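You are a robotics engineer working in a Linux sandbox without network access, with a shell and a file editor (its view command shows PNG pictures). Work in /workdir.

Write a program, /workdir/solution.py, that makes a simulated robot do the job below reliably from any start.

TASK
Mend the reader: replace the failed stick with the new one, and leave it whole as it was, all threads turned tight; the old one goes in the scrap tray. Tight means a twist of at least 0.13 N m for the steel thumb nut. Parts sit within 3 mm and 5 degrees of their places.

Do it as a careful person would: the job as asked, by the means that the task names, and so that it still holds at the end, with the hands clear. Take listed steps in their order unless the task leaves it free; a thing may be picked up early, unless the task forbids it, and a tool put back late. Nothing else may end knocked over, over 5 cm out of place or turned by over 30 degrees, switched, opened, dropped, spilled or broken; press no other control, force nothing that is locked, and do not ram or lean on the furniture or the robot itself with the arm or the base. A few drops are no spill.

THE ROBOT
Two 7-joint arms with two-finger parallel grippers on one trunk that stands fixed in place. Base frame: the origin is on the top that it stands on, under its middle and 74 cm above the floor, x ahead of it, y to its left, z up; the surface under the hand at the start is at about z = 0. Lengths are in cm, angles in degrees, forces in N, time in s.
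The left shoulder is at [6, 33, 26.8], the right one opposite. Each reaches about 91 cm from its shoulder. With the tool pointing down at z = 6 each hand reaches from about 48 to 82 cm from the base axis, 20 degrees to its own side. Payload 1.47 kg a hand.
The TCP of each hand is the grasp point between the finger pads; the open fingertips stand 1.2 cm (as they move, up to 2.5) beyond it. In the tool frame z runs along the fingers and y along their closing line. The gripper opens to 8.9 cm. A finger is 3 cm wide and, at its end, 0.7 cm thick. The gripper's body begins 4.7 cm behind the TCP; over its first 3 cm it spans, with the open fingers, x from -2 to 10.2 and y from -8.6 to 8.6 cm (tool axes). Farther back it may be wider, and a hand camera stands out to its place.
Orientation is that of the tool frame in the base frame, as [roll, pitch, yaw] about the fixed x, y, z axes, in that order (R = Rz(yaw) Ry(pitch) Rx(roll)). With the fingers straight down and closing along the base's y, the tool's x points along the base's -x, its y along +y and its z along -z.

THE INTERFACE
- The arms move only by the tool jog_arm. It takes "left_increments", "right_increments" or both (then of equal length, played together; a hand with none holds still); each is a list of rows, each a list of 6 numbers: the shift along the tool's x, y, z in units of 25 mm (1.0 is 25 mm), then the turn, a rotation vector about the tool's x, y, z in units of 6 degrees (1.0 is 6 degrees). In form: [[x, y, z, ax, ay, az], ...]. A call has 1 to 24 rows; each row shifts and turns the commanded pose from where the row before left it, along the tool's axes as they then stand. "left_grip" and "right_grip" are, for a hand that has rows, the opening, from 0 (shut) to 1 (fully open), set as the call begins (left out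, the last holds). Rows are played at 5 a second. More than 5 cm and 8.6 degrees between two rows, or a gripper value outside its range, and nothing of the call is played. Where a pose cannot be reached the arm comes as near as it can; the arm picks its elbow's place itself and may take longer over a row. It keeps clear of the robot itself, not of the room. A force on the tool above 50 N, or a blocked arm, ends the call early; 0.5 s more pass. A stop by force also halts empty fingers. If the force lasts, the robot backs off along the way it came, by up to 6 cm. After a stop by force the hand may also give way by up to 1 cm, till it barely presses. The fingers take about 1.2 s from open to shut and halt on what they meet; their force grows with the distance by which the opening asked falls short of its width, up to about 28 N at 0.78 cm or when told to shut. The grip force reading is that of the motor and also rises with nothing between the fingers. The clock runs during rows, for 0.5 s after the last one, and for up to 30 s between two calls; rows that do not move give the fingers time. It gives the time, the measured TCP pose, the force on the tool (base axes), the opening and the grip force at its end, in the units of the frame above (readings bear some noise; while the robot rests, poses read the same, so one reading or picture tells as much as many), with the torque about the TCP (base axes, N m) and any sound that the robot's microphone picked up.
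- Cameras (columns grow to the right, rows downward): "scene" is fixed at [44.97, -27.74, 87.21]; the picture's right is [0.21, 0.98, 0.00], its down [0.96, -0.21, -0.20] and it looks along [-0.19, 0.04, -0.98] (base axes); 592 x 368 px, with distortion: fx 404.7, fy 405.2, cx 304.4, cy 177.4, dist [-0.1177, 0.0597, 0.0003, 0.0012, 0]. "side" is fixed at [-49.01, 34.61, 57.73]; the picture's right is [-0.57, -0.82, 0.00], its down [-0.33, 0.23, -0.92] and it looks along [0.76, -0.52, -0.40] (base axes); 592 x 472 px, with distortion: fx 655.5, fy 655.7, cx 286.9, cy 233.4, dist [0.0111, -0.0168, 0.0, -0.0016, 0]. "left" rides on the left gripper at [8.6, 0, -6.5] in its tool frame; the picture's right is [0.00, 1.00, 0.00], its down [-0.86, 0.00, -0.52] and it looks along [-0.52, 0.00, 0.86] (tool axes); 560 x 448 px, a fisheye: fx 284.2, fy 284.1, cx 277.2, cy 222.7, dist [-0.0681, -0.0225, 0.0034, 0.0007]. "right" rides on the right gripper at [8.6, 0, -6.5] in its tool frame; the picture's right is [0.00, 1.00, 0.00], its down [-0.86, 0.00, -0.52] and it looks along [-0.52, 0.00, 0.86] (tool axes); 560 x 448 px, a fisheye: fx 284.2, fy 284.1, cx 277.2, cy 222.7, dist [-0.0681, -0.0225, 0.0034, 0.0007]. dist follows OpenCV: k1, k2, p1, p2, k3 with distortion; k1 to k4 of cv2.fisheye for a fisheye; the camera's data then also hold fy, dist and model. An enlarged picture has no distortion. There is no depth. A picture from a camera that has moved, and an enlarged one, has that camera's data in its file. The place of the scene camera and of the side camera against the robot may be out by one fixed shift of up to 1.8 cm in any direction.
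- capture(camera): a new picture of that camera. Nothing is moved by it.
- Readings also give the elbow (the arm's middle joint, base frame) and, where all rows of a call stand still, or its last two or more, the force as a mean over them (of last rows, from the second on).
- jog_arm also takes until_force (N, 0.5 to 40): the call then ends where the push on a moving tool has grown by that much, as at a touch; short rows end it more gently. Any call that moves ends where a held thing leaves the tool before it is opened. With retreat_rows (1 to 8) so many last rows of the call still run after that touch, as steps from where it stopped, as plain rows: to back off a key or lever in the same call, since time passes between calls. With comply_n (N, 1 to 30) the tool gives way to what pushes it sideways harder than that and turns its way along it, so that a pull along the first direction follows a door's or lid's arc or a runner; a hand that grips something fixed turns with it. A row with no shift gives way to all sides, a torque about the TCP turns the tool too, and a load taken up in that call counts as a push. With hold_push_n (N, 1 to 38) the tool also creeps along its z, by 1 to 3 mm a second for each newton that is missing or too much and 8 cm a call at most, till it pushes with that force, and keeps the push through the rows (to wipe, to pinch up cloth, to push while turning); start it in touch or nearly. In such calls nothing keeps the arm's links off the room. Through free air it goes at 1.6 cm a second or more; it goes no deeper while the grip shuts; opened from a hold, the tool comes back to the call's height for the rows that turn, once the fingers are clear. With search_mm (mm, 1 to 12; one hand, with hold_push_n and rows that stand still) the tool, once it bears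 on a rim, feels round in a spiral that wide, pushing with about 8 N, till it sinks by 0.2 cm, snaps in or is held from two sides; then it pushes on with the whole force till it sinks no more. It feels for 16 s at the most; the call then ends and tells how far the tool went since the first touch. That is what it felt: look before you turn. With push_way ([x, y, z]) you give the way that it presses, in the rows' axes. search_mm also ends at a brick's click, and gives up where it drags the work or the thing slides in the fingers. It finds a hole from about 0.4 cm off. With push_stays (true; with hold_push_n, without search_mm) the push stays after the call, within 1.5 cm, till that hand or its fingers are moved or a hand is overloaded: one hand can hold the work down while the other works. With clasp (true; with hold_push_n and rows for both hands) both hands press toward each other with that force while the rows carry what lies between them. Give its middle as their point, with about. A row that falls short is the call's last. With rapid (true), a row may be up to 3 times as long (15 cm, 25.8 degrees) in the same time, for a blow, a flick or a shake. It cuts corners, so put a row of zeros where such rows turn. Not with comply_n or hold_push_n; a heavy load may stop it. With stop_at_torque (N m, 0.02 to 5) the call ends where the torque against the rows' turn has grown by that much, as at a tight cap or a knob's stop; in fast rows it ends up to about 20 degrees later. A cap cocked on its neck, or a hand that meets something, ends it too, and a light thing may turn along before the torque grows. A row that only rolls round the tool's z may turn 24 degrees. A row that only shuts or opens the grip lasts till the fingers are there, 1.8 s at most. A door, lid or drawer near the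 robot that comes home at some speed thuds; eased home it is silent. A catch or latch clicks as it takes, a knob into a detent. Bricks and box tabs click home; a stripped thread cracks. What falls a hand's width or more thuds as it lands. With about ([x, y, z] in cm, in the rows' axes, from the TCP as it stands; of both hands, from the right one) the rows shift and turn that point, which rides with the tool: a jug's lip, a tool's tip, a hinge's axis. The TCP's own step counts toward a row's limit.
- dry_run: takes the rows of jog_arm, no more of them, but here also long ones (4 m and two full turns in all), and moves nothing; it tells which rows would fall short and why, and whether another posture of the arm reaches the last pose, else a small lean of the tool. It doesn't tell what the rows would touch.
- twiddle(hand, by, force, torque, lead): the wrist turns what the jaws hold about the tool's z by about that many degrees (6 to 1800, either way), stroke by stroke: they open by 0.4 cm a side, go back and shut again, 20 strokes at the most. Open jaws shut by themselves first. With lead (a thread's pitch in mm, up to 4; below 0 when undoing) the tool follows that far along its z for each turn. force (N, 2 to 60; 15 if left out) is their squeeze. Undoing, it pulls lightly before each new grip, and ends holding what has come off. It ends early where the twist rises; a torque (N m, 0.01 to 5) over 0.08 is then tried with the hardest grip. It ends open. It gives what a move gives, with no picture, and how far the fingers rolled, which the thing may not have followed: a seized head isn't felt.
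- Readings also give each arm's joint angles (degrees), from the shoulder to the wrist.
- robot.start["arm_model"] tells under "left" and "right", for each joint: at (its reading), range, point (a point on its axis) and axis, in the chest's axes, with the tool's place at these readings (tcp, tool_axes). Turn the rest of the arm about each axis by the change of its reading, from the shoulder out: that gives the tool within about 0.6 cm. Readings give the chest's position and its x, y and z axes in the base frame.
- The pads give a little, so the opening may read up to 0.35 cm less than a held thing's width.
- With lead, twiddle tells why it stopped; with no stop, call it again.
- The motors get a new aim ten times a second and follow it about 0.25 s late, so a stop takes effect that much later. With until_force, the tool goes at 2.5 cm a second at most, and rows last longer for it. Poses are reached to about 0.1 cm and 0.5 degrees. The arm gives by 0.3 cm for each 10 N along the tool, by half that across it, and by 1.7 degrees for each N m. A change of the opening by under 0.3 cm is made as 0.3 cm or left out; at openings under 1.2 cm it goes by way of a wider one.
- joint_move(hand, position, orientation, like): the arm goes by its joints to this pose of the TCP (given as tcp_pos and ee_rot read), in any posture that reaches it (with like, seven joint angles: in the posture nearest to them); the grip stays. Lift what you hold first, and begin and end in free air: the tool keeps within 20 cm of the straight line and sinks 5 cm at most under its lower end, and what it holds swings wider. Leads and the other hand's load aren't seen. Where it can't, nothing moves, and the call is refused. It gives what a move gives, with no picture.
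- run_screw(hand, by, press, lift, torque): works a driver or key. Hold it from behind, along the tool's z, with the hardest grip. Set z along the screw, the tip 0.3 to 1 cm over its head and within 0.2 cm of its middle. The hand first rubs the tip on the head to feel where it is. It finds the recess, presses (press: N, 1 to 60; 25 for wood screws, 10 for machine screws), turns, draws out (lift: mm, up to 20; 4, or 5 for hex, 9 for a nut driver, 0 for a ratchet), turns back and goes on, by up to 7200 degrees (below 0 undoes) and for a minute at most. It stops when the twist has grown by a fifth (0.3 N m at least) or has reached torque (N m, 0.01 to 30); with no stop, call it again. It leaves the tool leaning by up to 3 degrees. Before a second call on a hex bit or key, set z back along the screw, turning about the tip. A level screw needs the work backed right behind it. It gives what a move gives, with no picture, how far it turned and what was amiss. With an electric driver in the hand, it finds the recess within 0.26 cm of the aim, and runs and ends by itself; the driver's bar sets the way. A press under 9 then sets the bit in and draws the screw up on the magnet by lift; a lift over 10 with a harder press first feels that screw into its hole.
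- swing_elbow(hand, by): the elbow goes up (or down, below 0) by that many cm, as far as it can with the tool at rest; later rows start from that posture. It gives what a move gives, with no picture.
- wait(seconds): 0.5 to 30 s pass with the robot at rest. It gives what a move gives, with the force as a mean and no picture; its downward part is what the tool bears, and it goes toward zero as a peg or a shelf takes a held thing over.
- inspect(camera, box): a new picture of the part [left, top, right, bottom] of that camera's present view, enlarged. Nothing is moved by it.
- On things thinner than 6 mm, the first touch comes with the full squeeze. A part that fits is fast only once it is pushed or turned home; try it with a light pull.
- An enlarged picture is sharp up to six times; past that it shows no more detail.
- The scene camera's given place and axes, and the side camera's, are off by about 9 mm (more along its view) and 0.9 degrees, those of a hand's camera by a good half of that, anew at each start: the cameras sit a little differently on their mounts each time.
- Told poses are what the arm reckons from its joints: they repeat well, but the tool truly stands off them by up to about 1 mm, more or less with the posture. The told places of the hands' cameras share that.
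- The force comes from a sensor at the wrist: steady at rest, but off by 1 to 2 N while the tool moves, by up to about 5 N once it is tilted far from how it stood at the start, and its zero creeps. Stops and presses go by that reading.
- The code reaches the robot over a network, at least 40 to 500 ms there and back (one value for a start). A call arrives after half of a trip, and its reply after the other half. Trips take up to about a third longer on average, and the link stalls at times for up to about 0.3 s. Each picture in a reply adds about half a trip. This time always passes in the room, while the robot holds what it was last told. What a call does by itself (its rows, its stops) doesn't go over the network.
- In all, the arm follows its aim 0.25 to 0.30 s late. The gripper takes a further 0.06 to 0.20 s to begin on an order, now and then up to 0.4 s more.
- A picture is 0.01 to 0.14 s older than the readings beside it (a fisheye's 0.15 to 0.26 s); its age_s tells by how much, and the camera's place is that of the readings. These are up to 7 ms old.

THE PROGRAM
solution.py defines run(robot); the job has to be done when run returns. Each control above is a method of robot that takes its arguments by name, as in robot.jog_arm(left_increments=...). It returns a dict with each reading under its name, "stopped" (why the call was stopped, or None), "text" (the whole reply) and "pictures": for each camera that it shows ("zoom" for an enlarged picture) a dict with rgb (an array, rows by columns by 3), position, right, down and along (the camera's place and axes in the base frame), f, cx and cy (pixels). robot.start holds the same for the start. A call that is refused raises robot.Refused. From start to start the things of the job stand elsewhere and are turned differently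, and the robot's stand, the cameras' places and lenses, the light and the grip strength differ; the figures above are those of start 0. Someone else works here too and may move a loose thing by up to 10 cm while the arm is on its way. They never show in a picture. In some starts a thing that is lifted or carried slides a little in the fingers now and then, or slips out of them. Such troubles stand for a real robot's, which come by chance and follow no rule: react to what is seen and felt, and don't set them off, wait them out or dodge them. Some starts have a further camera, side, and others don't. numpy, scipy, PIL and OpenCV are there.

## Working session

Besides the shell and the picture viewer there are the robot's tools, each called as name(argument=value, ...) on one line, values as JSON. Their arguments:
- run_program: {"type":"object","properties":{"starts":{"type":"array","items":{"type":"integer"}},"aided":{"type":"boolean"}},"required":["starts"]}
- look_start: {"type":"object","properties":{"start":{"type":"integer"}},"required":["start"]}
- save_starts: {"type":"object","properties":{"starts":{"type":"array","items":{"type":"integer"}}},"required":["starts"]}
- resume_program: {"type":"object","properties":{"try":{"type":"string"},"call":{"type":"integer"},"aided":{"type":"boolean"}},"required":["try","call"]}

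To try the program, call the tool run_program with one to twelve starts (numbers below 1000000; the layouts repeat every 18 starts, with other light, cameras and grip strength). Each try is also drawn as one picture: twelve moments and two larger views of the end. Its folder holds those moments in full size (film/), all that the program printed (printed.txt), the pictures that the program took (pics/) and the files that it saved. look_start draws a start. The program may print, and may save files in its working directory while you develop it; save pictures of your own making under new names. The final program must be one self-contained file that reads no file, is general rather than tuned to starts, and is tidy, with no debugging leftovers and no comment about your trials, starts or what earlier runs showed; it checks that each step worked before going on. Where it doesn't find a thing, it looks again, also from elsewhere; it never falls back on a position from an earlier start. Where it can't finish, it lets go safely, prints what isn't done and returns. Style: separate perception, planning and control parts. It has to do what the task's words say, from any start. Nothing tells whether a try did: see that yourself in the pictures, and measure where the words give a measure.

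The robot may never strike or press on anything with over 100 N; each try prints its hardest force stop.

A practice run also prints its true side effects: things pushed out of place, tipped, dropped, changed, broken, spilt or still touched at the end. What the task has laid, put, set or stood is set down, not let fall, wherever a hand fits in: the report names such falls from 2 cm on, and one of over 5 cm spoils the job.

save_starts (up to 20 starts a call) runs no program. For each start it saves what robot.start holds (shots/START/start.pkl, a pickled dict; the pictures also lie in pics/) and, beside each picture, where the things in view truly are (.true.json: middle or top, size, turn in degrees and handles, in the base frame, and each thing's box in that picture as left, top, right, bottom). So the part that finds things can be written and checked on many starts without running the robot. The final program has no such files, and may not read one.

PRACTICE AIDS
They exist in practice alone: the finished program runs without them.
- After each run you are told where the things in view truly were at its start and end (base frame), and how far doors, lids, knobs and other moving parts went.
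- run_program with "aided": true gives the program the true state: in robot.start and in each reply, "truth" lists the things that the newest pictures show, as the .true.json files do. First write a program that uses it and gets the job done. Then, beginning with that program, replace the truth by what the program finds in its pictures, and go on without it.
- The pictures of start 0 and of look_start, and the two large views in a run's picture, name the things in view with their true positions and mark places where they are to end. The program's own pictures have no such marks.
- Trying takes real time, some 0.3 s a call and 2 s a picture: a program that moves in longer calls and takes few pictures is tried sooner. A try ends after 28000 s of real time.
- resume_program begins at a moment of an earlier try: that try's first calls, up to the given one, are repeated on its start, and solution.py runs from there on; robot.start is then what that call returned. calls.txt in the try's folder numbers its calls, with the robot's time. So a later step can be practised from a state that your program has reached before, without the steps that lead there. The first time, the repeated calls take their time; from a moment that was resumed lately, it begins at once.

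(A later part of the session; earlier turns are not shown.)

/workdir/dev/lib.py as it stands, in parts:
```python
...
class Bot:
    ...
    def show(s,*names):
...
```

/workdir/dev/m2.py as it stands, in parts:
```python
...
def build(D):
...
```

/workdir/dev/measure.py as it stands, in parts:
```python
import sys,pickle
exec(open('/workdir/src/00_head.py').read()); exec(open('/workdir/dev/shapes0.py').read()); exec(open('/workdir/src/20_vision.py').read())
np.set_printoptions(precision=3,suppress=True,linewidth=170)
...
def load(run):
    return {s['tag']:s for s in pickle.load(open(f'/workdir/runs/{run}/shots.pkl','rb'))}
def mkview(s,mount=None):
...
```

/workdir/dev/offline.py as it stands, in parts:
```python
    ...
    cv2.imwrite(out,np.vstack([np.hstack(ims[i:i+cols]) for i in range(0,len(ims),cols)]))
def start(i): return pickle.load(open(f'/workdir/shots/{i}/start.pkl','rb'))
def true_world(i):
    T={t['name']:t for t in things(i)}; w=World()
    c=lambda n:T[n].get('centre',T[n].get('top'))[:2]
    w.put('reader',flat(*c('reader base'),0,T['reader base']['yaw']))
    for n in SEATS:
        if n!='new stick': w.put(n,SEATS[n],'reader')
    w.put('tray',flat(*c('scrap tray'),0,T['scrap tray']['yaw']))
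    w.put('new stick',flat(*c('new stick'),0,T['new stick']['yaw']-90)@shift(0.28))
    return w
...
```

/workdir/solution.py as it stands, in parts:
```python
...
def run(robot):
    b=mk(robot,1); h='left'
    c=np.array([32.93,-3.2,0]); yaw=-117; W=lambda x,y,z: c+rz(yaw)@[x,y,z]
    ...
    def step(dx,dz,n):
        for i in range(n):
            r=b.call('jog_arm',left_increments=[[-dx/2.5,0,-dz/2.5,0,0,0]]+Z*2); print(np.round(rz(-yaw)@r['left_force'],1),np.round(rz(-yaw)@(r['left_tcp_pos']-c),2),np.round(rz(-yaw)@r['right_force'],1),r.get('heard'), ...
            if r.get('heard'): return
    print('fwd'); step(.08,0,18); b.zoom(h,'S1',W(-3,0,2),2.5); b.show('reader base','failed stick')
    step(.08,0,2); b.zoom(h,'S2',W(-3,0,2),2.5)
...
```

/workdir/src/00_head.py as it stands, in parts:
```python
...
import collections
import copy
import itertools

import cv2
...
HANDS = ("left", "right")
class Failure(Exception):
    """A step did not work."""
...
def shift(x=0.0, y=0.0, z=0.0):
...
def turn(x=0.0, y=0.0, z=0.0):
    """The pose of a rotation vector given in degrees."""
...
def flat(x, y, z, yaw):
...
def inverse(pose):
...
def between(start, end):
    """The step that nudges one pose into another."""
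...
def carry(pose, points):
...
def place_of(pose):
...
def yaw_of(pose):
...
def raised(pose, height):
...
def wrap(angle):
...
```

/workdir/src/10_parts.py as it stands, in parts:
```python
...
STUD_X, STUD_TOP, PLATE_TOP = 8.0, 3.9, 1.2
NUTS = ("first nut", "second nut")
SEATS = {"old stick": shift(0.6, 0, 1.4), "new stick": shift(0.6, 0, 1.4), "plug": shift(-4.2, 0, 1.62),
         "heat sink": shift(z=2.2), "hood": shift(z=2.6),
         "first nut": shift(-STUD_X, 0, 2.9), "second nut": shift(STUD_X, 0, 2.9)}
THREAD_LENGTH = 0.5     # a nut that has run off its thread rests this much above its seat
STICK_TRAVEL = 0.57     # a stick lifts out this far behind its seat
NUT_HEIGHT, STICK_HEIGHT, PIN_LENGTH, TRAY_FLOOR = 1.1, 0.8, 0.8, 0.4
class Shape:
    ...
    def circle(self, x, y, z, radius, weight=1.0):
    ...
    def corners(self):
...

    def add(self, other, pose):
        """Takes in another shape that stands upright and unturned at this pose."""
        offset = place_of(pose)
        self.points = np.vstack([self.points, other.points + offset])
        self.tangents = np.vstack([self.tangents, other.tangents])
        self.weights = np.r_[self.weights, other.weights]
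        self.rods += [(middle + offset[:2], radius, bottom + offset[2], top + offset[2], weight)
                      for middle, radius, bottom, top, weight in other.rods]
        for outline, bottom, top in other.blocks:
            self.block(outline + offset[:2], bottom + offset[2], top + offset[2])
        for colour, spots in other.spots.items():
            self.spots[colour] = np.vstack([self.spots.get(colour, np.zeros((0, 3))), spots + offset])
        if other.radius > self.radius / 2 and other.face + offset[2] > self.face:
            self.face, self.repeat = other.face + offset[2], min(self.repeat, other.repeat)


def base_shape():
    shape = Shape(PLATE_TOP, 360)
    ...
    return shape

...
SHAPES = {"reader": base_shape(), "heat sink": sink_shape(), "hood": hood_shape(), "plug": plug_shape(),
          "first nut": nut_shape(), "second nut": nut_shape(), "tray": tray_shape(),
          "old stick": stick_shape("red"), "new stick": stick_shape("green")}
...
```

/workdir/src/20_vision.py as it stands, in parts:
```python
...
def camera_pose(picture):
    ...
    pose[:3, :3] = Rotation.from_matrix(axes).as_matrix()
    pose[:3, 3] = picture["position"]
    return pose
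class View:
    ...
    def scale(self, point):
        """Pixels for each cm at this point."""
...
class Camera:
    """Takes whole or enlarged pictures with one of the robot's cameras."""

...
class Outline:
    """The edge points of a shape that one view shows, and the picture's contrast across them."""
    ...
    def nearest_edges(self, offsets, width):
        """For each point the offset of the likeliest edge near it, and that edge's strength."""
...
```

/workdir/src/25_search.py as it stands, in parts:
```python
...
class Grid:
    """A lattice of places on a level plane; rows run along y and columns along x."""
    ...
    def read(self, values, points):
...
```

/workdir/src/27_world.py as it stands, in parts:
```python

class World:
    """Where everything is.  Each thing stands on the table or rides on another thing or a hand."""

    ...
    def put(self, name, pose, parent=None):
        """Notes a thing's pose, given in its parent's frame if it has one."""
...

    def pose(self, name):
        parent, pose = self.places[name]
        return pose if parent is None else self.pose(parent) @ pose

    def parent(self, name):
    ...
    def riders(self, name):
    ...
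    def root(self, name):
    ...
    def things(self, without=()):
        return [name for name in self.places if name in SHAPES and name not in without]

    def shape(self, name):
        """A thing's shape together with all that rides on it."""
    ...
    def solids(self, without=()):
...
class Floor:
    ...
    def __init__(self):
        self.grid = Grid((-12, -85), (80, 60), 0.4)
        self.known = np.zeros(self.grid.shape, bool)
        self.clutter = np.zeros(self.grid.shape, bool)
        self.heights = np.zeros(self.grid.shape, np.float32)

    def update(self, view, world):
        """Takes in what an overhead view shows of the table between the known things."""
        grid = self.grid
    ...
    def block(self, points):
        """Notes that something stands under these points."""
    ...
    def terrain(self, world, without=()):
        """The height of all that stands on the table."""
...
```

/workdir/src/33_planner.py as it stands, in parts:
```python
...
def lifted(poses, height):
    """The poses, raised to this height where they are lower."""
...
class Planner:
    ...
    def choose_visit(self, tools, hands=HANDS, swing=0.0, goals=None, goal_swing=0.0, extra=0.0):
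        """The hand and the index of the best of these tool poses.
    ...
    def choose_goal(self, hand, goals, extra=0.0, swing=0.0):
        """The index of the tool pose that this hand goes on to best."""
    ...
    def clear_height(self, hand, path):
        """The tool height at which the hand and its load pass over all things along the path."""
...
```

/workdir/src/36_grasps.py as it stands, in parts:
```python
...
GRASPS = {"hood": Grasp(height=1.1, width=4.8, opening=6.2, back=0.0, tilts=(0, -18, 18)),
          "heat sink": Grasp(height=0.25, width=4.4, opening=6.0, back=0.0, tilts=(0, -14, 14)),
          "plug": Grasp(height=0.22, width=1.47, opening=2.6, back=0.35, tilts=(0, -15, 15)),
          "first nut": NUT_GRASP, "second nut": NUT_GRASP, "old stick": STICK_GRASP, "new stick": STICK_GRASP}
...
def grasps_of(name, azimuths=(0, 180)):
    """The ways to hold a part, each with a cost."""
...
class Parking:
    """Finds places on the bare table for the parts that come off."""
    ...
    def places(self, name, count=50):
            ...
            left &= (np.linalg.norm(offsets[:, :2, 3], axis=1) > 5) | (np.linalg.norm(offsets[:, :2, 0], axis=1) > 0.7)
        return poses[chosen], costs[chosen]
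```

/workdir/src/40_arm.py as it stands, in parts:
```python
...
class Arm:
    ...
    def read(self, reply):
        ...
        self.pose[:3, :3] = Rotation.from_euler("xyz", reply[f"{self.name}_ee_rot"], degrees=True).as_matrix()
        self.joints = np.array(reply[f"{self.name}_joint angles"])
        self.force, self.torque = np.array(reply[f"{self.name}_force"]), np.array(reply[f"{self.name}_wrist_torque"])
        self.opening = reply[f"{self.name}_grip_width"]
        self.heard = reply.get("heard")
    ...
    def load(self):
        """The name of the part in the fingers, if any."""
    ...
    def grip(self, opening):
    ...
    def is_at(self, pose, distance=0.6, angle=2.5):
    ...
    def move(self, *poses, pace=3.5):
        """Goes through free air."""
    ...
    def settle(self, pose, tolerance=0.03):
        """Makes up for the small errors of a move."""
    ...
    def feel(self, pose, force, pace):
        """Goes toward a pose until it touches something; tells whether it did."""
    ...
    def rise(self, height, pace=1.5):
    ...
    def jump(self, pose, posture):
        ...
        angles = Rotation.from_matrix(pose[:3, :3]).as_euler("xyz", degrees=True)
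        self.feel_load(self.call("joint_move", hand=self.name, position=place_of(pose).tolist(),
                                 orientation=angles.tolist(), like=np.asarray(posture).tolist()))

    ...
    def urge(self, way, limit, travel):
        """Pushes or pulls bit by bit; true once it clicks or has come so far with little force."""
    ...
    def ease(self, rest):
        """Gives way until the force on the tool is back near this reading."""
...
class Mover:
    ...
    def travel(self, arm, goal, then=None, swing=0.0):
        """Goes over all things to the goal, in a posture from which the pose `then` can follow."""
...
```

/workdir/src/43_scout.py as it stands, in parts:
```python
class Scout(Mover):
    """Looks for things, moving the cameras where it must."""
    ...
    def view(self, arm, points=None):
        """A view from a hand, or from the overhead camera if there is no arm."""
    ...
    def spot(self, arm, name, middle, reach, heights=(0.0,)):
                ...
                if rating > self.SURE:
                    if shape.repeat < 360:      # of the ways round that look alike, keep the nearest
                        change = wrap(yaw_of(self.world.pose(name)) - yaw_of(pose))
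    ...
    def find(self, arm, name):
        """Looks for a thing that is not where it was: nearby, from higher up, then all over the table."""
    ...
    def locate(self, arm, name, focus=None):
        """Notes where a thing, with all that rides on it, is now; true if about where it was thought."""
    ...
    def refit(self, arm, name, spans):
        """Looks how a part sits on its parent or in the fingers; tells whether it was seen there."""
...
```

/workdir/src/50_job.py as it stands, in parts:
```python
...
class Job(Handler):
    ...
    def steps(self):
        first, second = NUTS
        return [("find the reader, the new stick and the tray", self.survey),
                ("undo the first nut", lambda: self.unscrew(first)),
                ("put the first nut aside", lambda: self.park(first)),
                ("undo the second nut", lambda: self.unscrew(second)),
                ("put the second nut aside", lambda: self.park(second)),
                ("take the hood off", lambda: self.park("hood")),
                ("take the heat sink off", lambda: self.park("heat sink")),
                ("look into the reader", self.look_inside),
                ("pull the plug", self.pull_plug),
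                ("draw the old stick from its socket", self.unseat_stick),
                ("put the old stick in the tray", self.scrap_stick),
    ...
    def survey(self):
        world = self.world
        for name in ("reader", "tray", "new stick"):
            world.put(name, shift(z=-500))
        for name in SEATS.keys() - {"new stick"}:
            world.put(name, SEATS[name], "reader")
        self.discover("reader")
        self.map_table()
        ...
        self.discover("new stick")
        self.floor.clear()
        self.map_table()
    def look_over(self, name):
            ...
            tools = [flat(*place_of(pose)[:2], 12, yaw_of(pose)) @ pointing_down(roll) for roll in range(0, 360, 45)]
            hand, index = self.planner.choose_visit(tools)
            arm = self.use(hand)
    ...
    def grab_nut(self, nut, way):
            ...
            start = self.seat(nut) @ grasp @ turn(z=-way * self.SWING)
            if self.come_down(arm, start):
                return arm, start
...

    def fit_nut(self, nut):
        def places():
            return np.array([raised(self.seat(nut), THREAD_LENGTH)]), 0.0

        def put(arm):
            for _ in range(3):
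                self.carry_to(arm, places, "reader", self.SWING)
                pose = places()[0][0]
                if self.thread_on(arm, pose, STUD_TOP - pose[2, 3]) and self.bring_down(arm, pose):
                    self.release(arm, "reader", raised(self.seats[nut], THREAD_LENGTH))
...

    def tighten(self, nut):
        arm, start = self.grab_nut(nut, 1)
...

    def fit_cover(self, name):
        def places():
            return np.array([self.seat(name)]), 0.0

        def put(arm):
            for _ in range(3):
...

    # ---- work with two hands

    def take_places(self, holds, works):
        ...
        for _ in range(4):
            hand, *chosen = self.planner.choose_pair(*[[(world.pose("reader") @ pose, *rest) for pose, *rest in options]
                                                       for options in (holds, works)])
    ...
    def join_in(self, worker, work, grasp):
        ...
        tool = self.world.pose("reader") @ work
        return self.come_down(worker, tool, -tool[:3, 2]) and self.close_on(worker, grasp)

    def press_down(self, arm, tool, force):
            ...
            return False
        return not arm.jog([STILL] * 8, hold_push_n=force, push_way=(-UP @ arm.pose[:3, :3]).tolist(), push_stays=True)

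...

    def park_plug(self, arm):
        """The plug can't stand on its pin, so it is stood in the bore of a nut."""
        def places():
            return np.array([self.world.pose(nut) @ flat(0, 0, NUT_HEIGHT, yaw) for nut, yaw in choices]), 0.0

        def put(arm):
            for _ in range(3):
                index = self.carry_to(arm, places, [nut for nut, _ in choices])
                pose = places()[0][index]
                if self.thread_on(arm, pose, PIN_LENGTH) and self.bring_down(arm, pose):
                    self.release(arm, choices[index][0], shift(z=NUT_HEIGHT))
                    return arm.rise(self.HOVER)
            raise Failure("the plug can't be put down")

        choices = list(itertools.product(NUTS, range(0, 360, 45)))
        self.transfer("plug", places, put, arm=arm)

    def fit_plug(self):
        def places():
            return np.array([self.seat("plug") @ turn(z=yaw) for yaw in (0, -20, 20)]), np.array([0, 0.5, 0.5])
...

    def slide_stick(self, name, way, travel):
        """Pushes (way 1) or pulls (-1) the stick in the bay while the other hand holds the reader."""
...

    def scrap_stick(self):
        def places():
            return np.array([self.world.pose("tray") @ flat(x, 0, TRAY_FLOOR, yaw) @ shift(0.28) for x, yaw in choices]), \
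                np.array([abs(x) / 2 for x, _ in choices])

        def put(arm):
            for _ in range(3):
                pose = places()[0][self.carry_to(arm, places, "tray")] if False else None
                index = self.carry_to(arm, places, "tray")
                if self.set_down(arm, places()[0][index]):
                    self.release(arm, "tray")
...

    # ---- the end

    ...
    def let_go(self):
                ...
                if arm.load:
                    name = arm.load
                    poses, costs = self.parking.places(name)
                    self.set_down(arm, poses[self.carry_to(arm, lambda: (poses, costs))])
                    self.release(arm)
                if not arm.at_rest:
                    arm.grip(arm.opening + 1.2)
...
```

```bash
cd /workdir && python3 - <<'EOF'
import re
def sub(f,a,b,n=1):
    s=open(f).read(); assert s.count(a)>=1,(f,a); open(f,'w').write(s.replace(a,b) if n==0 else s.replace(a,b,n))
sub('src/00_head.py','''min(leaves, 1)




class Ball''','''min(leaves, 1)


class Ball''')
s=open('src/10_parts.py').read()
a=s.index('    def add(self, other, pose):'); b=s.index('def base_shape')
s=s[:a]+'''    def add(self, other, pose):
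        """Takes in another shape that stands upright at this pose."""
        rotation, (x, y, z) = pose[:2, :2].T, place_of(pose)
        self.points = np.vstack([self.points, carry(pose, other.points)])
        self.tangents = np.vstack([self.tangents, other.tangents @ pose[:3, :3].T])
        self.weights = np.r_[self.weights, other.weights]
        self.rods += [(middle @ rotation + [x, y], radius, bottom + z, top + z, weight)
                      for middle, radius, bottom, top, weight in other.rods]
        for outline, bottom, top in other.blocks:
            self.block(outline @ rotation + [x, y], bottom + z, top + z)
        for colour, spots in other.spots.items():
            self.spots[colour] = np.vstack([self.spots.get(colour, np.zeros((0, 3))), carry(pose, spots)])
        if other.radius > self.radius / 2 and other.face + z > self.face:
            self.face, self.repeat = other.face + z, min(self.repeat, other.repeat)


'''+s[b:]
open('src/10_parts.py','w').write(s)
sub('src/27_world.py','''class World:
''','''Place = collections.namedtuple("Place", "parent offset cost", defaults=[0.0])    # where a part may be put


class World:
''')
sub('src/27_world.py','''    def pose(self, name):
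        parent, pose = self.places[name]
        return pose if parent is None else self.pose(parent) @ pose
''','''    def at(self, place):
        parent, offset = place[:2]
        return offset if parent is None else self.pose(parent) @ offset

    def pose(self, name):
        return self.at(self.places[name])

    def knows(self, name):
        return name in self.places and (self.parent(name) is None or self.knows(self.parent(name)))
''')
sub('src/27_world.py','''if name in SHAPES and name not in without]''','''if name in SHAPES and name not in without and self.knows(name)]''')
sub('src/27_world.py','''        self.grid = Grid((-12, -85), (80, 60), 0.4)
''','''        self.grid = Grid((-12, -85), (80, 60), 0.4)
        self.forget()

    def forget(self):
''')
sub('src/36_grasps.py','return poses[chosen], costs[chosen]','return [Place(None, poses[k], costs[k]) for k in chosen]')
sub('src/43_scout.py','if shape.repeat < 360:      # of','if shape.repeat < 360 and self.world.knows(name):   # of')
EOF
cat > src/46_handler.py <<'EOF'


class Handler(Scout):
    """Takes parts, carries them and sets them down."""

    HOVER = 4.5     # how far over its work a hand stops to look
    TRIES = ((0, 0), (0.1, 0), (-0.1, 0), (0, 0.1), (0, -0.1))

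    def __init__(self, robot):
        super().__init__(robot)
        self.parking = Parking(self.arms, self.world, self.floor)

    def goals(self, places, grasp):
        """The tool poses that put a part, held like this, in each place, and their costs."""
        return np.array([self.world.at(place) @ grasp for place in places]), np.array([p.cost for p in places])

    def reach_for(self, name, places=(), swing=0.0, place_swing=0.0):
        """Brings an open hand over a part and measures it; gives the arm and the grasp.

        places: where the part may have to go next.
        """
        world = self.world
        for _ in range(5):
            free_yaw = not SHAPES[name].repeat and world.root(name) != "reader"
            options = [(turn(z=yaw), *grasp) for yaw in range(0, 360, 30 if free_yaw else 360)
                       for grasp in grasps_of(name)]
            hand, index = self.planner.choose_visit(
                [world.pose(name) @ spin @ grasp for spin, grasp, _ in options], swing=swing,
                goals=(lambda k: self.goals(places, options[k][1])) if places else None, goal_swing=place_swing,
                extra=np.array([cost for _, _, cost in options]))
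            spin, grasp, _ = options[index]
            world.put(name, world.offset(name) @ spin, world.parent(name))
            arm, tool = self.use(hand), world.pose(name) @ grasp
            arm.grip(GRASPS[name].opening)
            self.travel(arm, raised(tool, self.HOVER), tool, swing)
            if self.locate(arm, name, world.pose(name) if world.root(name) == "reader" else None):
                return arm, grasp
        raise Failure(f"the {name} does not stay where it is seen")

    def come_down(self, arm, tool, way=UP):
        """Brings the fingers round a part, from that side; tells whether they got there freely."""
        above = shift(*2.4 * way) @ tool
        if arm.feel(above, 6, 0.5):
            return False
        arm.settle(above, 0.05)
        arm.feel(tool, 5, 0.4)
        if not arm.is_at(tool, 0.25):
            return False
        arm.settle(tool, 0.06)
        return True

    def close_on(self, arm, grasp):
        """Shuts the fingers hard; tells whether they hold something of the grasp's width."""
        arm.grip(grasp.width - 1)
        return abs(arm.opening - grasp.width) < 0.25

    def attach(self, arm, name, tool):
        """Notes that the fingers shut on the part at this tool pose, which centred and squared it."""
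        held = inverse(tool) @ self.world.pose(name)
        square = turn(y=np.degrees(np.arctan2(held[0, 2], held[2, 2]))) @ turn(z=0 if held[1, 1] > 0 else 180)
        self.world.put(name, shift(held[0, 3], 0, held[2, 3]) @ square, arm.name)

    def release(self, arm, place):
        name = arm.load
        self.world.put(name, place.offset, place.parent)
        arm.grip(GRASPS[name].opening)
        arm.rise(self.HOVER)

    def take(self, name, places, place_swing=0.0):
        """Picks a part up; gives the arm that has it."""
        world = self.world
        for _ in range(4):
            arm, grasp = self.reach_for(name, places, place_swing=place_swing)
            parent, offset = world.parent(name), world.offset(name)
            if self.come_down(arm, world.pose(name) @ grasp) and self.close_on(arm, GRASPS[name]):
                rest, tool = arm.force, arm.pose
                self.attach(arm, name, tool)
                arm.feel(raised(tool, 2.2), 9, 0.25)
                if rest[2] - arm.force[2] < 3.8:    # more would be the reader, caught on the part
                    return arm
                arm.feel(tool, 8, 0.3)
                world.put(name, offset, parent)
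            arm.grip(GRASPS[name].opening)
            arm.rise(self.HOVER)
        raise Failure(f"the {name} could not be picked up")

    def carry_to(self, arm, places, swing=0.0):
        """Carries the load over one of its places, measures both and gives that place."""
        world, name = self.world, arm.load
        long_part = SHAPES[name].radius > 6
        for _ in range(5):
            tools, costs = self.goals(places, inverse(world.offset(name)))
            index = self.planner.choose_goal(arm.name, tools, costs, swing)
            place, hover = places[index], raised(tools[index], 3.0)
            if place.parent and long_part:      # it would hide its place
                sides = np.array([hover @ shift(y=aside) for aside in (-7, 7)])
                hover = sides[self.planner.choose_goal(arm.name, sides)]
                hover = lifted(hover, self.planner.clear_height(arm.name, hover[None]))
            self.travel(arm, hover, tools[index], swing)
            focus = world.at(place) if place.parent == "reader" and not long_part else None
            if place.parent is None or self.locate(arm, place.parent, focus):
                self.check_load(arm)
                return place
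        raise Failure(f"the place for the {name} does not stay where it is seen")

    def check_load(self, arm):
        """Measures how the load sits in the fingers, in which it may have slid."""
        for spans in ((0.4, 0, 0.3, 0, 5, 0), (1.2, 0, 0.8, 0, 16, 0)):
            if self.refit(arm, arm.load, spans):
                return

    def tool_for(self, arm, pose):
        return pose @ inverse(self.world.offset(arm.load))

    def height_over(self, arm, pose):
        return (inverse(pose) @ self.world.pose(arm.load))[2, 3]

    def set_down(self, arm, pose):
        """Lowers the load until it stands at this pose; tells whether it does."""
        tool = self.tool_for(arm, pose)
        arm.settle(raised(tool, self.height_over(arm, pose)), 0.15)
        if not arm.feel(raised(tool, 0.5), 5, 0.4):
            arm.feel(raised(tool, -0.4), 3.5, 0.1)
        return self.height_over(arm, pose) < 0.35

    def thread_on(self, arm, pose, depth):
        """Starts the load on studs or in a hole that it meets so far above this pose."""
        for x, y in self.TRIES:
            tool = self.tool_for(arm, pose @ shift(x, y))
            arm.move(raised(tool, self.height_over(arm, pose)), pace=1.5)
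            arm.settle(raised(tool, depth + 0.35))
            arm.feel(raised(tool, depth - 0.45), 4.5, 0.09)
            if self.height_over(arm, pose) < depth - 0.25:
                return True
            arm.rise(0.5)
        return False

    def slide_on(self, arm, pose, depth):
        """Starts the load like that and lowers it all the way; tells whether it is down."""
        if not self.thread_on(arm, pose, depth):
            return False
        arm.feel(raised(arm.pose, -self.height_over(arm, pose) - 0.1), 7, 0.12)
        return self.height_over(arm, pose) < 0.18

    def transfer(self, name, places, lower, swing=0.0, arm=None):
        """Takes a part, unless an arm has it already, and puts it in one of its places.

        places: gives those places.  lower: brings an arm's load down to a pose and tells whether it went.
        """
        for _ in range(5):
            try:
                choices = places()
                arm = arm or self.take(name, choices, swing)
                place = self.carry_to(arm, choices, swing)
                if lower(arm, self.world.at(place)):
                    self.release(arm, place)
                    if self.confirm(arm, name):
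                        return arm
                    arm = None
                else:
                    arm.rise(2.5)
                    if place.parent is None:
                        self.floor.block(carry(place.offset, SHAPES[name].corners()))
            except Dropped as drop:
                print(f"{drop}; looking for it")
                self.after_drop(name)
                arm = None
        raise Failure(f"the {name} does not go into its place")

    def confirm(self, arm, name):
        """Looks whether a part that was let go sits in its place."""
        world = self.world
        if world.parent(name) is None:
            self.locate(arm, name)
            return True
        meant = world.offset(name)
        self.locate(arm, name, world.pose(name) if world.root(name) == "reader" else None)
        seen = self.refit(arm, name, (0.5, 0.5, 0, 0, 0, 3 * bool(SHAPES[name].repeat)))
        print("CONFIRM", name, seen, between(meant, world.offset(name)).round(2))
        if not SHAPES[name].repeat or name in ("hood", "heat sink"):
            world.put(name, meant, world.parent(name))
        return True

    def after_drop(self, name):
        arm = next(arm for arm in self.arms.values() if not arm.at_rest)
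        arm.grip(GRASPS[name].opening)
        self.find(arm, name)

    def park(self, name, arm=None):
        """Moves a part to the bare table."""
        self.transfer(name, lambda: self.parking.places(name), self.set_down, arm=arm)
EOF
python3 - <<'EOF'
s=open('/workdir/src/50_job.py').read()
def cut(a,b,new):
    global s
    i=s.index(a); j=s.index(b,i); s=s[:i]+new+s[j:]
s=s.replace('''        for name in ("reader", "tray", "new stick"):
            world.put(name, shift(z=-500))
        for name in SEATS.keys() - {"new stick"}:
            world.put(name, SEATS[name], "reader")
''','''        for name in SEATS:
            if name != "new stick":
                world.put(name, SEATS[name], "reader")
''').replace('self.floor.clear()','self.floor.forget()')
cut('    def fit_nut(self, nut):','    def tighten','''    def fit_nut(self, nut):
        place = Place("reader", raised(self.seats[nut], THREAD_LENGTH))
        self.transfer(nut, lambda: [place], functools.partial(self.slide_on, depth=STUD_TOP - place.offset[2, 3]),
                      self.SWING)

''')
cut('    def fit_cover(self, name):','    # ---- work with two hands','''    def fit_cover(self, name):
        place = Place("reader", self.seats[name])
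        self.transfer(name, lambda: [place], functools.partial(self.slide_on, depth=STUD_TOP - place.offset[2, 3]))

''')
cut('    def park_plug(self, arm):','    def slide_stick','''    def park_plug(self, arm):
        """The plug can't stand on its pin, so it is stood in the bore of a nut."""
        places = [Place(nut, flat(0, 0, NUT_HEIGHT, yaw)) for nut in NUTS for yaw in range(0, 360, 45)]
        self.transfer("plug", lambda: places, functools.partial(self.slide_on, depth=PIN_LENGTH), arm=arm)

    def fit_plug(self):
        places = [Place("reader", SEATS["plug"] @ turn(z=yaw), abs(yaw) / 40) for yaw in (0, -20, 20)]
        self.transfer("plug", lambda: places, self.push_plug)

    def push_plug(self, arm, pose):
        if not self.thread_on(arm, pose, 0.7):
            return False
        rest = arm.force
        clicked = arm.urge(-UP, 30, self.height_over(arm, pose) + 0.3)
        print("PLUG", clicked, arm.heard, arm.force - rest, self.height_over(arm, pose))
        arm.ease(rest)
        return True

''')
cut('    def scrap_stick(self):','    # ---- the end','''    def scrap_stick(self):
        places = [Place("tray", flat(x, 0, TRAY_FLOOR, yaw) @ shift(0.28), abs(x) / 2)
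                  for x in (0, -1.2, 1.2) for yaw in (0, 180)]
        self.transfer("old stick", lambda: places, self.set_down)

    def lay_stick(self):
        place = Place("reader", SEATS["new stick"] @ shift(-STICK_TRAVEL - 0.04))
        self.transfer("new stick", lambda: [place], functools.partial(self.slide_on, depth=0.5))

''')
s=s.replace('''                    name = arm.load
                    poses, costs = self.parking.places(name)
                    self.set_down(arm, poses[self.carry_to(arm, lambda: (poses, costs))])
                    self.release(arm)
''','''                    self.park(arm.load, arm)
''')
open('/workdir/src/50_job.py','w').write(s)
h=open('/workdir/src/00_head.py').read().replace('import copy\n','import copy\nimport functools\n'); open('/workdir/src/00_head.py','w').write(h)
EOF
cat > dev/tail.py <<'EOF'


# ---------------------------------------------------------------- DEV TAIL (not in the final build)
import os, pickle, json, time, traceback
np.set_printoptions(precision=2, suppress=True, linewidth=200)
_LOG = None; _R = None; _print = print
TRUE = {"reader": "reader base", "hood": "fan hood", "heat sink": "heat sink", "plug": "retaining plug", "old stick": "failed stick",
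        "new stick": "new stick", "tray": "scrap tray", "first nut": "steel thumb nut", "second nut": "steel thumb nut"}
MIDDLE = {"reader": (0, 0, 1.95), "hood": (0, 0, 1.2), "heat sink": (0, 0, .85), "plug": (0, 0, .22), "old stick": (-.28, 0, .4),
          "new stick": (-.28, 0, .4), "tray": (0, 0, 1.1), "first nut": (0, 0, .55), "second nut": (0, 0, .55)}
def log(*a):
    _LOG.write(f'{_R.n:4d} {_R.t:6.1f} ' + ' '.join(str(x) for x in a) + '\n'); _LOG.flush()
def print(*a):
    _print(f'[{_R.n} {_R.t:.0f}s]', *a); log('PRINT', *a)
def vs_truth(name, pose):
    T = [t for t in (_R.truth or []) if t['name'] == TRUE[name] and 'centre' in t]
    if not T: return ''
    c = carry(pose, MIDDLE[name]); t = min(T, key=lambda t: np.linalg.norm(c - t['centre']))
    dy = wrap(2 * (yaw_of(pose) - t['yaw'] + 90 * ('stick' in name))) / 2
    return f"ERR {c - t['centre']} yaw {dy:.1f} tilt {t['tilt']}"
class Proxy:
    def __init__(s, robot):
        s.robot, s.Refused, s.n, s.t, s.truth, s.last = robot, robot.Refused, 0, robot.start['time_s'], robot.start.get('truth'), dict(robot.start)
        s.start = robot.start
    def __getattr__(s, name):
        def call(**k):
            s.n += 1
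            try: r = getattr(s.robot, name)(**k)
            except s.Refused as e:
                log('REFUSED', name, e); raise
            s.t = r.get('time_s', s.t); s.truth = r.get('truth') or s.truth
            s.last.update({a: b for a, b in r.items() if a not in ('pictures', 'truth')})
            hands = [h for h in HANDS if h + '_increments' in k or k.get('hand') == h]
            for h in hands:
                rows = np.array(k.get(h + '_increments', [[0] * 6])) * Arm.ROW_UNITS
                opts = {a: (round(b * 8.9, 2) if a.endswith('grip') else b) for a, b in k.items() if not a.endswith('increments') and a not in ('hand', 'position', 'orientation', 'like', 'push_way')}
                log(' ', name[:5], h[0], len(rows), rows.sum(0), *[f'{a.split("_")[-1]}={b}' for a, b in opts.items()], '->', r[h + '_tcp_pos'], r[h + '_ee_rot'], 'F', r[h + '_force'], 'T', r[h + '_wrist_torque'], 'w', r[h + '_grip_width'],
                    ('q ' + str(np.round(r[h + '_joint angles']).astype(int)) if np.abs(rows[:, :3]).sum() > 5 or name == 'joint_move' else ''), ('HEARD ' + str(r['heard'])) if r.get('heard') else '', ('STOP ' + r['stopped'][:110]) if r.get('stopped') else '')
            if not hands and name == 'wait': log('  wait', *[(r[h + '_force'], r[h + '_wrist_torque']) for h in HANDS], r.get('heard') or '')
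            elif not hands and r.get('heard'): log('  HEARD', r['heard'])
            return r
        return call
def overlay(view, shape, pose, tag, others=()):
    o = Outline(view, shape, pose, 3, others); im = np.ascontiguousarray(view.rgb[:, :, ::-1])
    if len(o.points):
        e, s = o.nearest_edges(np.zeros(len(o.points)), 1.5); tol = max(1., .03 * view.scale(place_of(pose)))
        for p, ee, ss in zip(o.pixels, e, s):
            cv2.circle(im, tuple(int(v) for v in p * 16), 18, (0, 255, 0) if abs(ee) < tol and ss > .35 else (0, 0, 255), -1, cv2.LINE_AA, 4)
    cv2.putText(im, f'{_R.n} {tag}', (3, 16), 0, .55, (0, 255, 255), 2)
    cv2.imwrite(f'o_{_R.n:04d}.jpg', im)
_views = {}
def _keep(view, **k):
    pickle.dump(dict(lens=view.lens, png=cv2.imencode('.png', view.rgb)[1], pose=view.pose, tool=view.tool, truth=_R.truth, places=dict(_JOB.world.places),
                     screens=[(s.normals, s.offsets) for s in view.screens if isinstance(s, Solid)], **k), open(f'v_{_R.n:04d}.pkl', 'wb'))
_view = Scout.view
def _v(self, arm, points=None):
    v = _views['last'] = _view(self, arm, points); return v
Scout.view = _v
_rate = Scout.rate
def _r(self, arm, name, guess, focus=None):
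    rating, pose = _rate(self, arm, name, guess, focus)
    log('RATE', name, arm and arm.name, f'{rating:.2f}', place_of(pose), f'yaw {yaw_of(pose):.1f}', 'moved', between(guess, pose), vs_truth(name, pose))
    overlay(_views['last'], self.world.shape(name), pose, f'{name} {rating:.2f}', self.world.solids(without=[name, *self.world.riders(name)]))
    _keep(_views['last'], kind='rate', name=name, guess=guess, result=pose)
    return rating, pose
Scout.rate = _r
_refit = Scout.refit
def _f(self, arm, name, spans):
    before = self.world.pose(name); ok = _refit(self, arm, name, spans); pose = self.world.pose(name); fit = _views['fit']
    log('REFIT', name, 'on', self.world.parent(name), ok, f'seen {fit.seen:.2f} found {fit.found:.2f}', 'moved', between(before, fit.pose), vs_truth(name, fit.pose))
    overlay(_views['last'], SHAPES[name], fit.pose, f'refit {name} {fit.found:.2f}', self.world.solids(without=[name]))
    _keep(_views['last'], kind='refit', name=name, guess=before, result=fit.pose, spans=spans)
    return ok
Scout.refit = _f
_fit_shape = fit_shape
def fit_shape(*a, **k):
    f = _views['fit'] = _fit_shape(*a, **k); return f
_fit_mount = fit_mount
def fit_mount(views, shape, poses, mount):
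    r = _fit_mount(views, shape, poses, mount)
    log('MOUNT', len(views), between(mount, r[0]), f'miss {r[2]:.2f}', place_of(r[1]), yaw_of(r[1]).round(2), vs_truth('reader', r[1])); return r
def _trace(cls, name, show=lambda a, r: ''):
    f = getattr(cls, name)
    def g(self, *a, **k):
        t = time.process_time()
        try: r = f(self, *a, **k)
        except Failure as e:
            log('FAIL in', name, e); raise
        log(name.upper(), show(a, r), f'cpu {time.process_time() - t:.1f}'); return r
    setattr(cls, name, g)
_trace(Planner, 'route', lambda a, r: (a[0], place_of(a[1]), 'JUMP' if r[0] is None else f'top {max(p[2, 3] for p in r[0]):.1f}', r[1].round()))
_trace(Planner, 'choose_visit', lambda a, r: r); _trace(Planner, 'choose_pair', lambda a, r: r)
for _n in ('come_down', 'close_on', 'set_down', 'thread_on', 'slide_on'): _trace(Handler, _n, lambda a, r: r)
def _floor_png(job):
    f = job.floor; im = np.zeros((*f.grid.shape, 3), np.uint8); im[f.known] = 90; im[f.clutter] = (0, 0, 200)
    im[..., 1] = np.maximum(im[..., 1], np.clip(f.terrain(job.world) * 25, 0, 255)); cv2.imwrite('floor.png', im.transpose(1, 0, 2))
def _state(job):
    return dict(places=dict(job.world.places), floor={k: getattr(job.floor, k) for k in ('known', 'clutter', 'heights')}, n=_R.n, t=_R.t, last=dict(_R.last),
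                arms={h: (a.mount, a.at_rest) for h, a in job.arms.items()}, extra={k: v for k, v in job.__dict__.items() if k not in ('world', 'floor', 'arms', 'planner', 'parking', 'overhead', 'robot')})
_Job = Job
class Job(_Job):
    def __init__(self, robot):
        global _JOB
        _JOB = self; super().__init__(robot); self.first_step = 0
        if _STATE:
            self.world.places.update(_STATE['places']); self.floor.__dict__.update(_STATE['floor']); self.__dict__.update(_STATE['extra'])
            for h, a in self.arms.items():
                a.mount, a.at_rest = _STATE['arms'][h]; a.read(_STATE['last'])
            self.first_step = _CFG['step']
    def steps(self):
        def wrapped(i, label, step):
            def go():
                pickle.dump(_state(self), open(f'state_{i:02d}.pkl', 'wb')); log('=====', i, label); _print(f'== {i} [{_R.n} {_R.t:.0f}s] {label}')
                if i >= _CFG.get('stop', 99): raise SystemExit
                if i == self.first_step and _CFG.get('probe'):
                    exec(open(_CFG['probe']).read(), globals(), {'job': self, 'robot': _R}); raise SystemExit
                step(); _floor_png(self)
            return go
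        return [(label, wrapped(i, label, step)) for i, (label, step) in enumerate(super().steps())][self.first_step:]
    def let_go(self):
        log(traceback.format_exc())
        if not _CFG.get('no_let_go'): super().let_go()
_run = run
def run(robot):
    global _LOG, _R, _STATE, _CFG
    _CFG = CONFIG; _LOG = open('log.txt', 'w'); _R = Proxy(robot); _STATE = None
    if robot.start['time_s'] > 0:
        d = '/workdir/runs/' + _CFG['run']; _R.start = pickle.load(open(d + '/start.pkl', 'rb')); _STATE = pickle.load(open(f"{d}/state_{_CFG['step']:02d}.pkl", 'rb')); _R.n = _STATE['n']; _R.last = dict(_STATE['last'])
        assert abs(_STATE['t'] - robot.start['time_s']) < 1, (_STATE['t'], robot.start['time_s'])
    pickle.dump(dict(_R.start), open('start.pkl', 'wb')); t = time.time()
    try: _run(_R)
    except SystemExit: pass
    except Exception: log(traceback.format_exc()); _print(traceback.format_exc()[-1500:])
    _print(f'END calls {_R.n} sim {_R.t:.0f} real {time.time() - t:.0f} cpu {time.process_time():.0f}')
EOF
cat > dev/build.py <<'EOF'
"""python3 dev/build.py final | [run=025_start1 step=5 stop=9 probe=/path no_let_go=1]"""
import sys,glob,pickle
parts=[open(f).read().strip('\n') for f in sorted(glob.glob('/workdir/src/*.py'))]
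text='\n\n\n'.join(parts)+'\n'
if sys.argv[1:]!=['final']:
    cfg={k:(int(v) if v.isdigit() else v) for k,v in (a.split('=') for a in sys.argv[1:])}
    if 'run' in cfg:
        cfg['run']=glob.glob('/workdir/runs/%03d*'%cfg['run'] if isinstance(cfg['run'],int) else '/workdir/runs/'+cfg['run'])[0].split('/')[-1]
        st=pickle.load(open(f"/workdir/runs/{cfg['run']}/state_{cfg['step']:02d}.pkl",'rb'))
        print('resume',cfg['run'],'call',st['n'],'t',st['t'],[l.strip() for l in open(f"/workdir/runs/{cfg['run']}/calls.txt") if l.split()[0]==str(st['n'])])
    text+=f'\nCONFIG = {cfg!r}\n'+open('/workdir/dev/tail.py').read()
compile(text,'solution.py','exec'); open('/workdir/solution.py','w').write(text)
EOF
python3 dev/build.py stop=3 no_let_go=1 && python3 -m pyflakes solution.py 2>&1 | head; python3 -c "import solution"
```

```text
python3.13: No module named pyflakesTraceback (most recent call last):
  File "<stdin>", line 4, in <module>
  File "<stdin>", line 3, in sub
AssertionError: ('src/00_head.py', 'min(leaves, 1)\n\n\n\n\nclass Ball')
```

```bash
cd /workdir && python3 - <<'EOF'
import re
def sub(f,a,b,n=1):
    s=open(f).read(); assert s.count(a)>=1,(f,a); open(f,'w').write(s.replace(a,b) if n==0 else s.replace(a,b,n))
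s=open('src/00_head.py').read(); open('src/00_head.py','w').write(re.sub(r'\n{4,}','\n\n\n',s))
s=open('src/10_parts.py').read()
a=s.index('    def add(self, other, pose):'); b=s.index('def base_shape')
s=s[:a]+'''    def add(self, other, pose):
        """Takes in another shape that stands upright at this pose."""
        rotation, (x, y, z) = pose[:2, :2].T, place_of(pose)
        self.points = np.vstack([self.points, carry(pose, other.points)])
        self.tangents = np.vstack([self.tangents, other.tangents @ pose[:3, :3].T])
        self.weights = np.r_[self.weights, other.weights]
        self.rods += [(middle @ rotation + [x, y], radius, bottom + z, top + z, weight)
                      for middle, radius, bottom, top, weight in other.rods]
        for outline, bottom, top in other.blocks:
            self.block(outline @ rotation + [x, y], bottom + z, top + z)
        for colour, spots in other.spots.items():
            self.spots[colour] = np.vstack([self.spots.get(colour, np.zeros((0, 3))), carry(pose, spots)])
        if other.radius > self.radius / 2 and other.face + z > self.face:
            self.face, self.repeat = other.face + z, min(self.repeat, other.repeat)


'''+s[b:]
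open('src/10_parts.py','w').write(s)
sub('src/27_world.py','''class World:
''','''Place = collections.namedtuple("Place", "parent offset cost", defaults=[0.0])    # where a part may be put


class World:
''')
sub('src/27_world.py','''    def pose(self, name):
        parent, pose = self.places[name]
        return pose if parent is None else self.pose(parent) @ pose
''','''    def at(self, place):
        parent, offset = place[:2]
        return offset if parent is None else self.pose(parent) @ offset

    def pose(self, name):
        return self.at(self.places[name])

    def knows(self, name):
        return name in self.places and (self.parent(name) is None or self.knows(self.parent(name)))
''')
sub('src/27_world.py','''if name in SHAPES and name not in without]''','''if name in SHAPES and name not in without and self.knows(name)]''')
sub('src/27_world.py','''        self.grid = Grid((-12, -85), (80, 60), 0.4)
''','''        self.grid = Grid((-12, -85), (80, 60), 0.4)
        self.forget()

    def forget(self):
''')
sub('src/36_grasps.py','return poses[chosen], costs[chosen]','return [Place(None, poses[k], costs[k]) for k in chosen]')
sub('src/43_scout.py','if shape.repeat < 360:      # of','if shape.repeat < 360 and self.world.knows(name):   # of')
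EOF
cat > dev/undefined.py <<'EOF'
"""poor man's pyflakes: names used but never defined, attributes never defined, unused defs"""
import ast,builtins,sys,re
src=open('/workdir/solution.py').read().split('\nCONFIG = ')[0]; T=ast.parse(src)
defs=set(dir(builtins)); used={}
for n in ast.walk(T):
    if isinstance(n,(ast.FunctionDef,ast.ClassDef)): defs.add(n.name)
    elif isinstance(n,ast.arg): defs.add(n.arg)
    elif isinstance(n,ast.Name):
        if isinstance(n.ctx,ast.Store): defs.add(n.id)
        else: used[n.id]=n.lineno
    elif isinstance(n,ast.alias): defs.add((n.asname or n.name).split('.')[0])
    elif isinstance(n,ast.ExceptHandler) and n.name: defs.add(n.name)
    elif isinstance(n,ast.Attribute) and isinstance(n.ctx,ast.Store): defs.add(n.attr)
print('undefined',{k:v for k,v in used.items() if k not in defs})
print('attrs',{(n.attr,n.lineno) for n in ast.walk(T) if isinstance(n,ast.Attribute) and n.attr not in defs and re.fullmatch(r'(self\.)?(self|arm|world|floor|planner|holder|worker|job|chain|grid|shape|view|parking|outline)',ast.unparse(n.value))})
names=[n.name for n in ast.walk(T) if isinstance(n,(ast.FunctionDef,ast.ClassDef))]+[t.id for n in ast.walk(T) if isinstance(n,ast.Assign) for t in ast.walk(n.targets[0]) if isinstance(t,ast.Name) and t.id.isupper()]
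print('unused',[n for n in names if len(re.findall(r'\b'+n+r'\b',src))<2])
print('long lines',[i+1 for i,l in enumerate(src.split('\n')) if len(l)>120])
EOF
python3 dev/build.py stop=3 no_let_go=1 && python3 dev/undefined.py; python3 -c "import solution"
```

```text
undefined {}
attrs set()
unused ['lean_of']
long lines [1193, 1203, 1535]
```

run_program(starts=[1], aided=true)

```text
start 1: the simulator could not run this start; take another
```

```bash
cd /workdir; ls runs | tail -3; ls -la runs/025* 2>/dev/null; tail -20 runs/025*/log.txt runs/025*/printed.txt
```

```text
022_start1
023_start1
024_start1tail: option used in invalid context -- 2
```

run_program(starts=[19], aided=true)

```text
start 19: the program ran to its end; ended at 357 s after 193 calls; force stops 0; side effects: none; picture: runs/026_start19/film.png
truly, at the start (base frame, cm): reader base middle [32.9, -3.1, 2.0], turned -117.0 degrees; heat sink middle [32.9, -3.1, 3.1], turned -117.0 degrees; fan hood middle [32.9, -3.1, 3.8], turned -117.0 degrees; new stick middle [20.9, -22.6, 0.4], turned -9.0 degrees; steel thumb nut middle [36.5, 4.0, 3.5], turned -117.0 degrees; steel thumb nut middle [29.2, -10.2, 3.5], turned -117.0 degrees; scrap tray top [30.0, -23.3, 0.4], turned -90.0 degrees; side panel middle [42.1, 26.7, 5.8], turned -90.0 degrees; side panel middle [38.5, 26.7, 5.8], turned -90.0 degrees; side panel holder middle [40.0, 26.7, 0.8], turned -90.0 degrees; red thumb nut middle [28.5, 18.2, 0.6], turned -90.0 degrees; reader leaflet middle [61.6, -15.6, 13.3], turned -91.0 degrees; red thumb nut middle [28.5, 23.7, 0.6], turned -90.0 degrees; scrap tray middle [30.0, -23.3, 1.1], turned -90.0 degrees; backup cell middle [19.5, 19.2, 2.5], turned -90.0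 degrees; red thumb nut middle [28.5, 29.2, 0.6], turned -90.0 degrees
truly, at the end (base frame, cm): reader base middle [32.8, -3.2, 2.0], turned -117.0 degrees; heat sink middle [32.8, -3.2, 3.1], turned -117.0 degrees; fan hood middle [32.8, -3.2, 3.8], turned -117.0 degrees; new stick middle [20.9, -22.6, 0.4], turned -9.0 degrees; steel thumb nut middle [36.5, 3.9, 3.5], turned -117.0 degrees; steel thumb nut middle [45.9, 10.0, 0.6], turned -26.0 degrees; scrap tray top [30.0, -23.3, 0.4], turned -90.0 degrees; side panel middle [42.1, 26.7, 5.8], turned -90.0 degrees; side panel middle [38.5, 26.7, 5.8], turned -90.0 degrees; side panel holder middle [40.0, 26.7, 0.8], turned -90.0 degrees; red thumb nut middle [28.5, 18.2, 0.6], turned -90.0 degrees; red thumb nut middle [28.5, 23.7, 0.6], turned -90.0 degrees; red thumb nut middle [28.5, 29.2, 0.6], turned -90.0 degrees; backup cell middle [19.5, 19.2, 2.5], turned -90.0 degrees; reader leaflet middle [61.6, -15.6, 13.3], turned -91.0 degrees; case fan middle [20.5, 25.7, 2.9], turned -90.0 degrees
== 0 [0 0s] find the reader, the new stick and the tray
== 1 [54 133s] undo the first nut
== 2 [171 324s] put the first nut aside
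== 3 [193 357s] undo the second nut
END calls 193 sim 357 real 378 cpu 14
```

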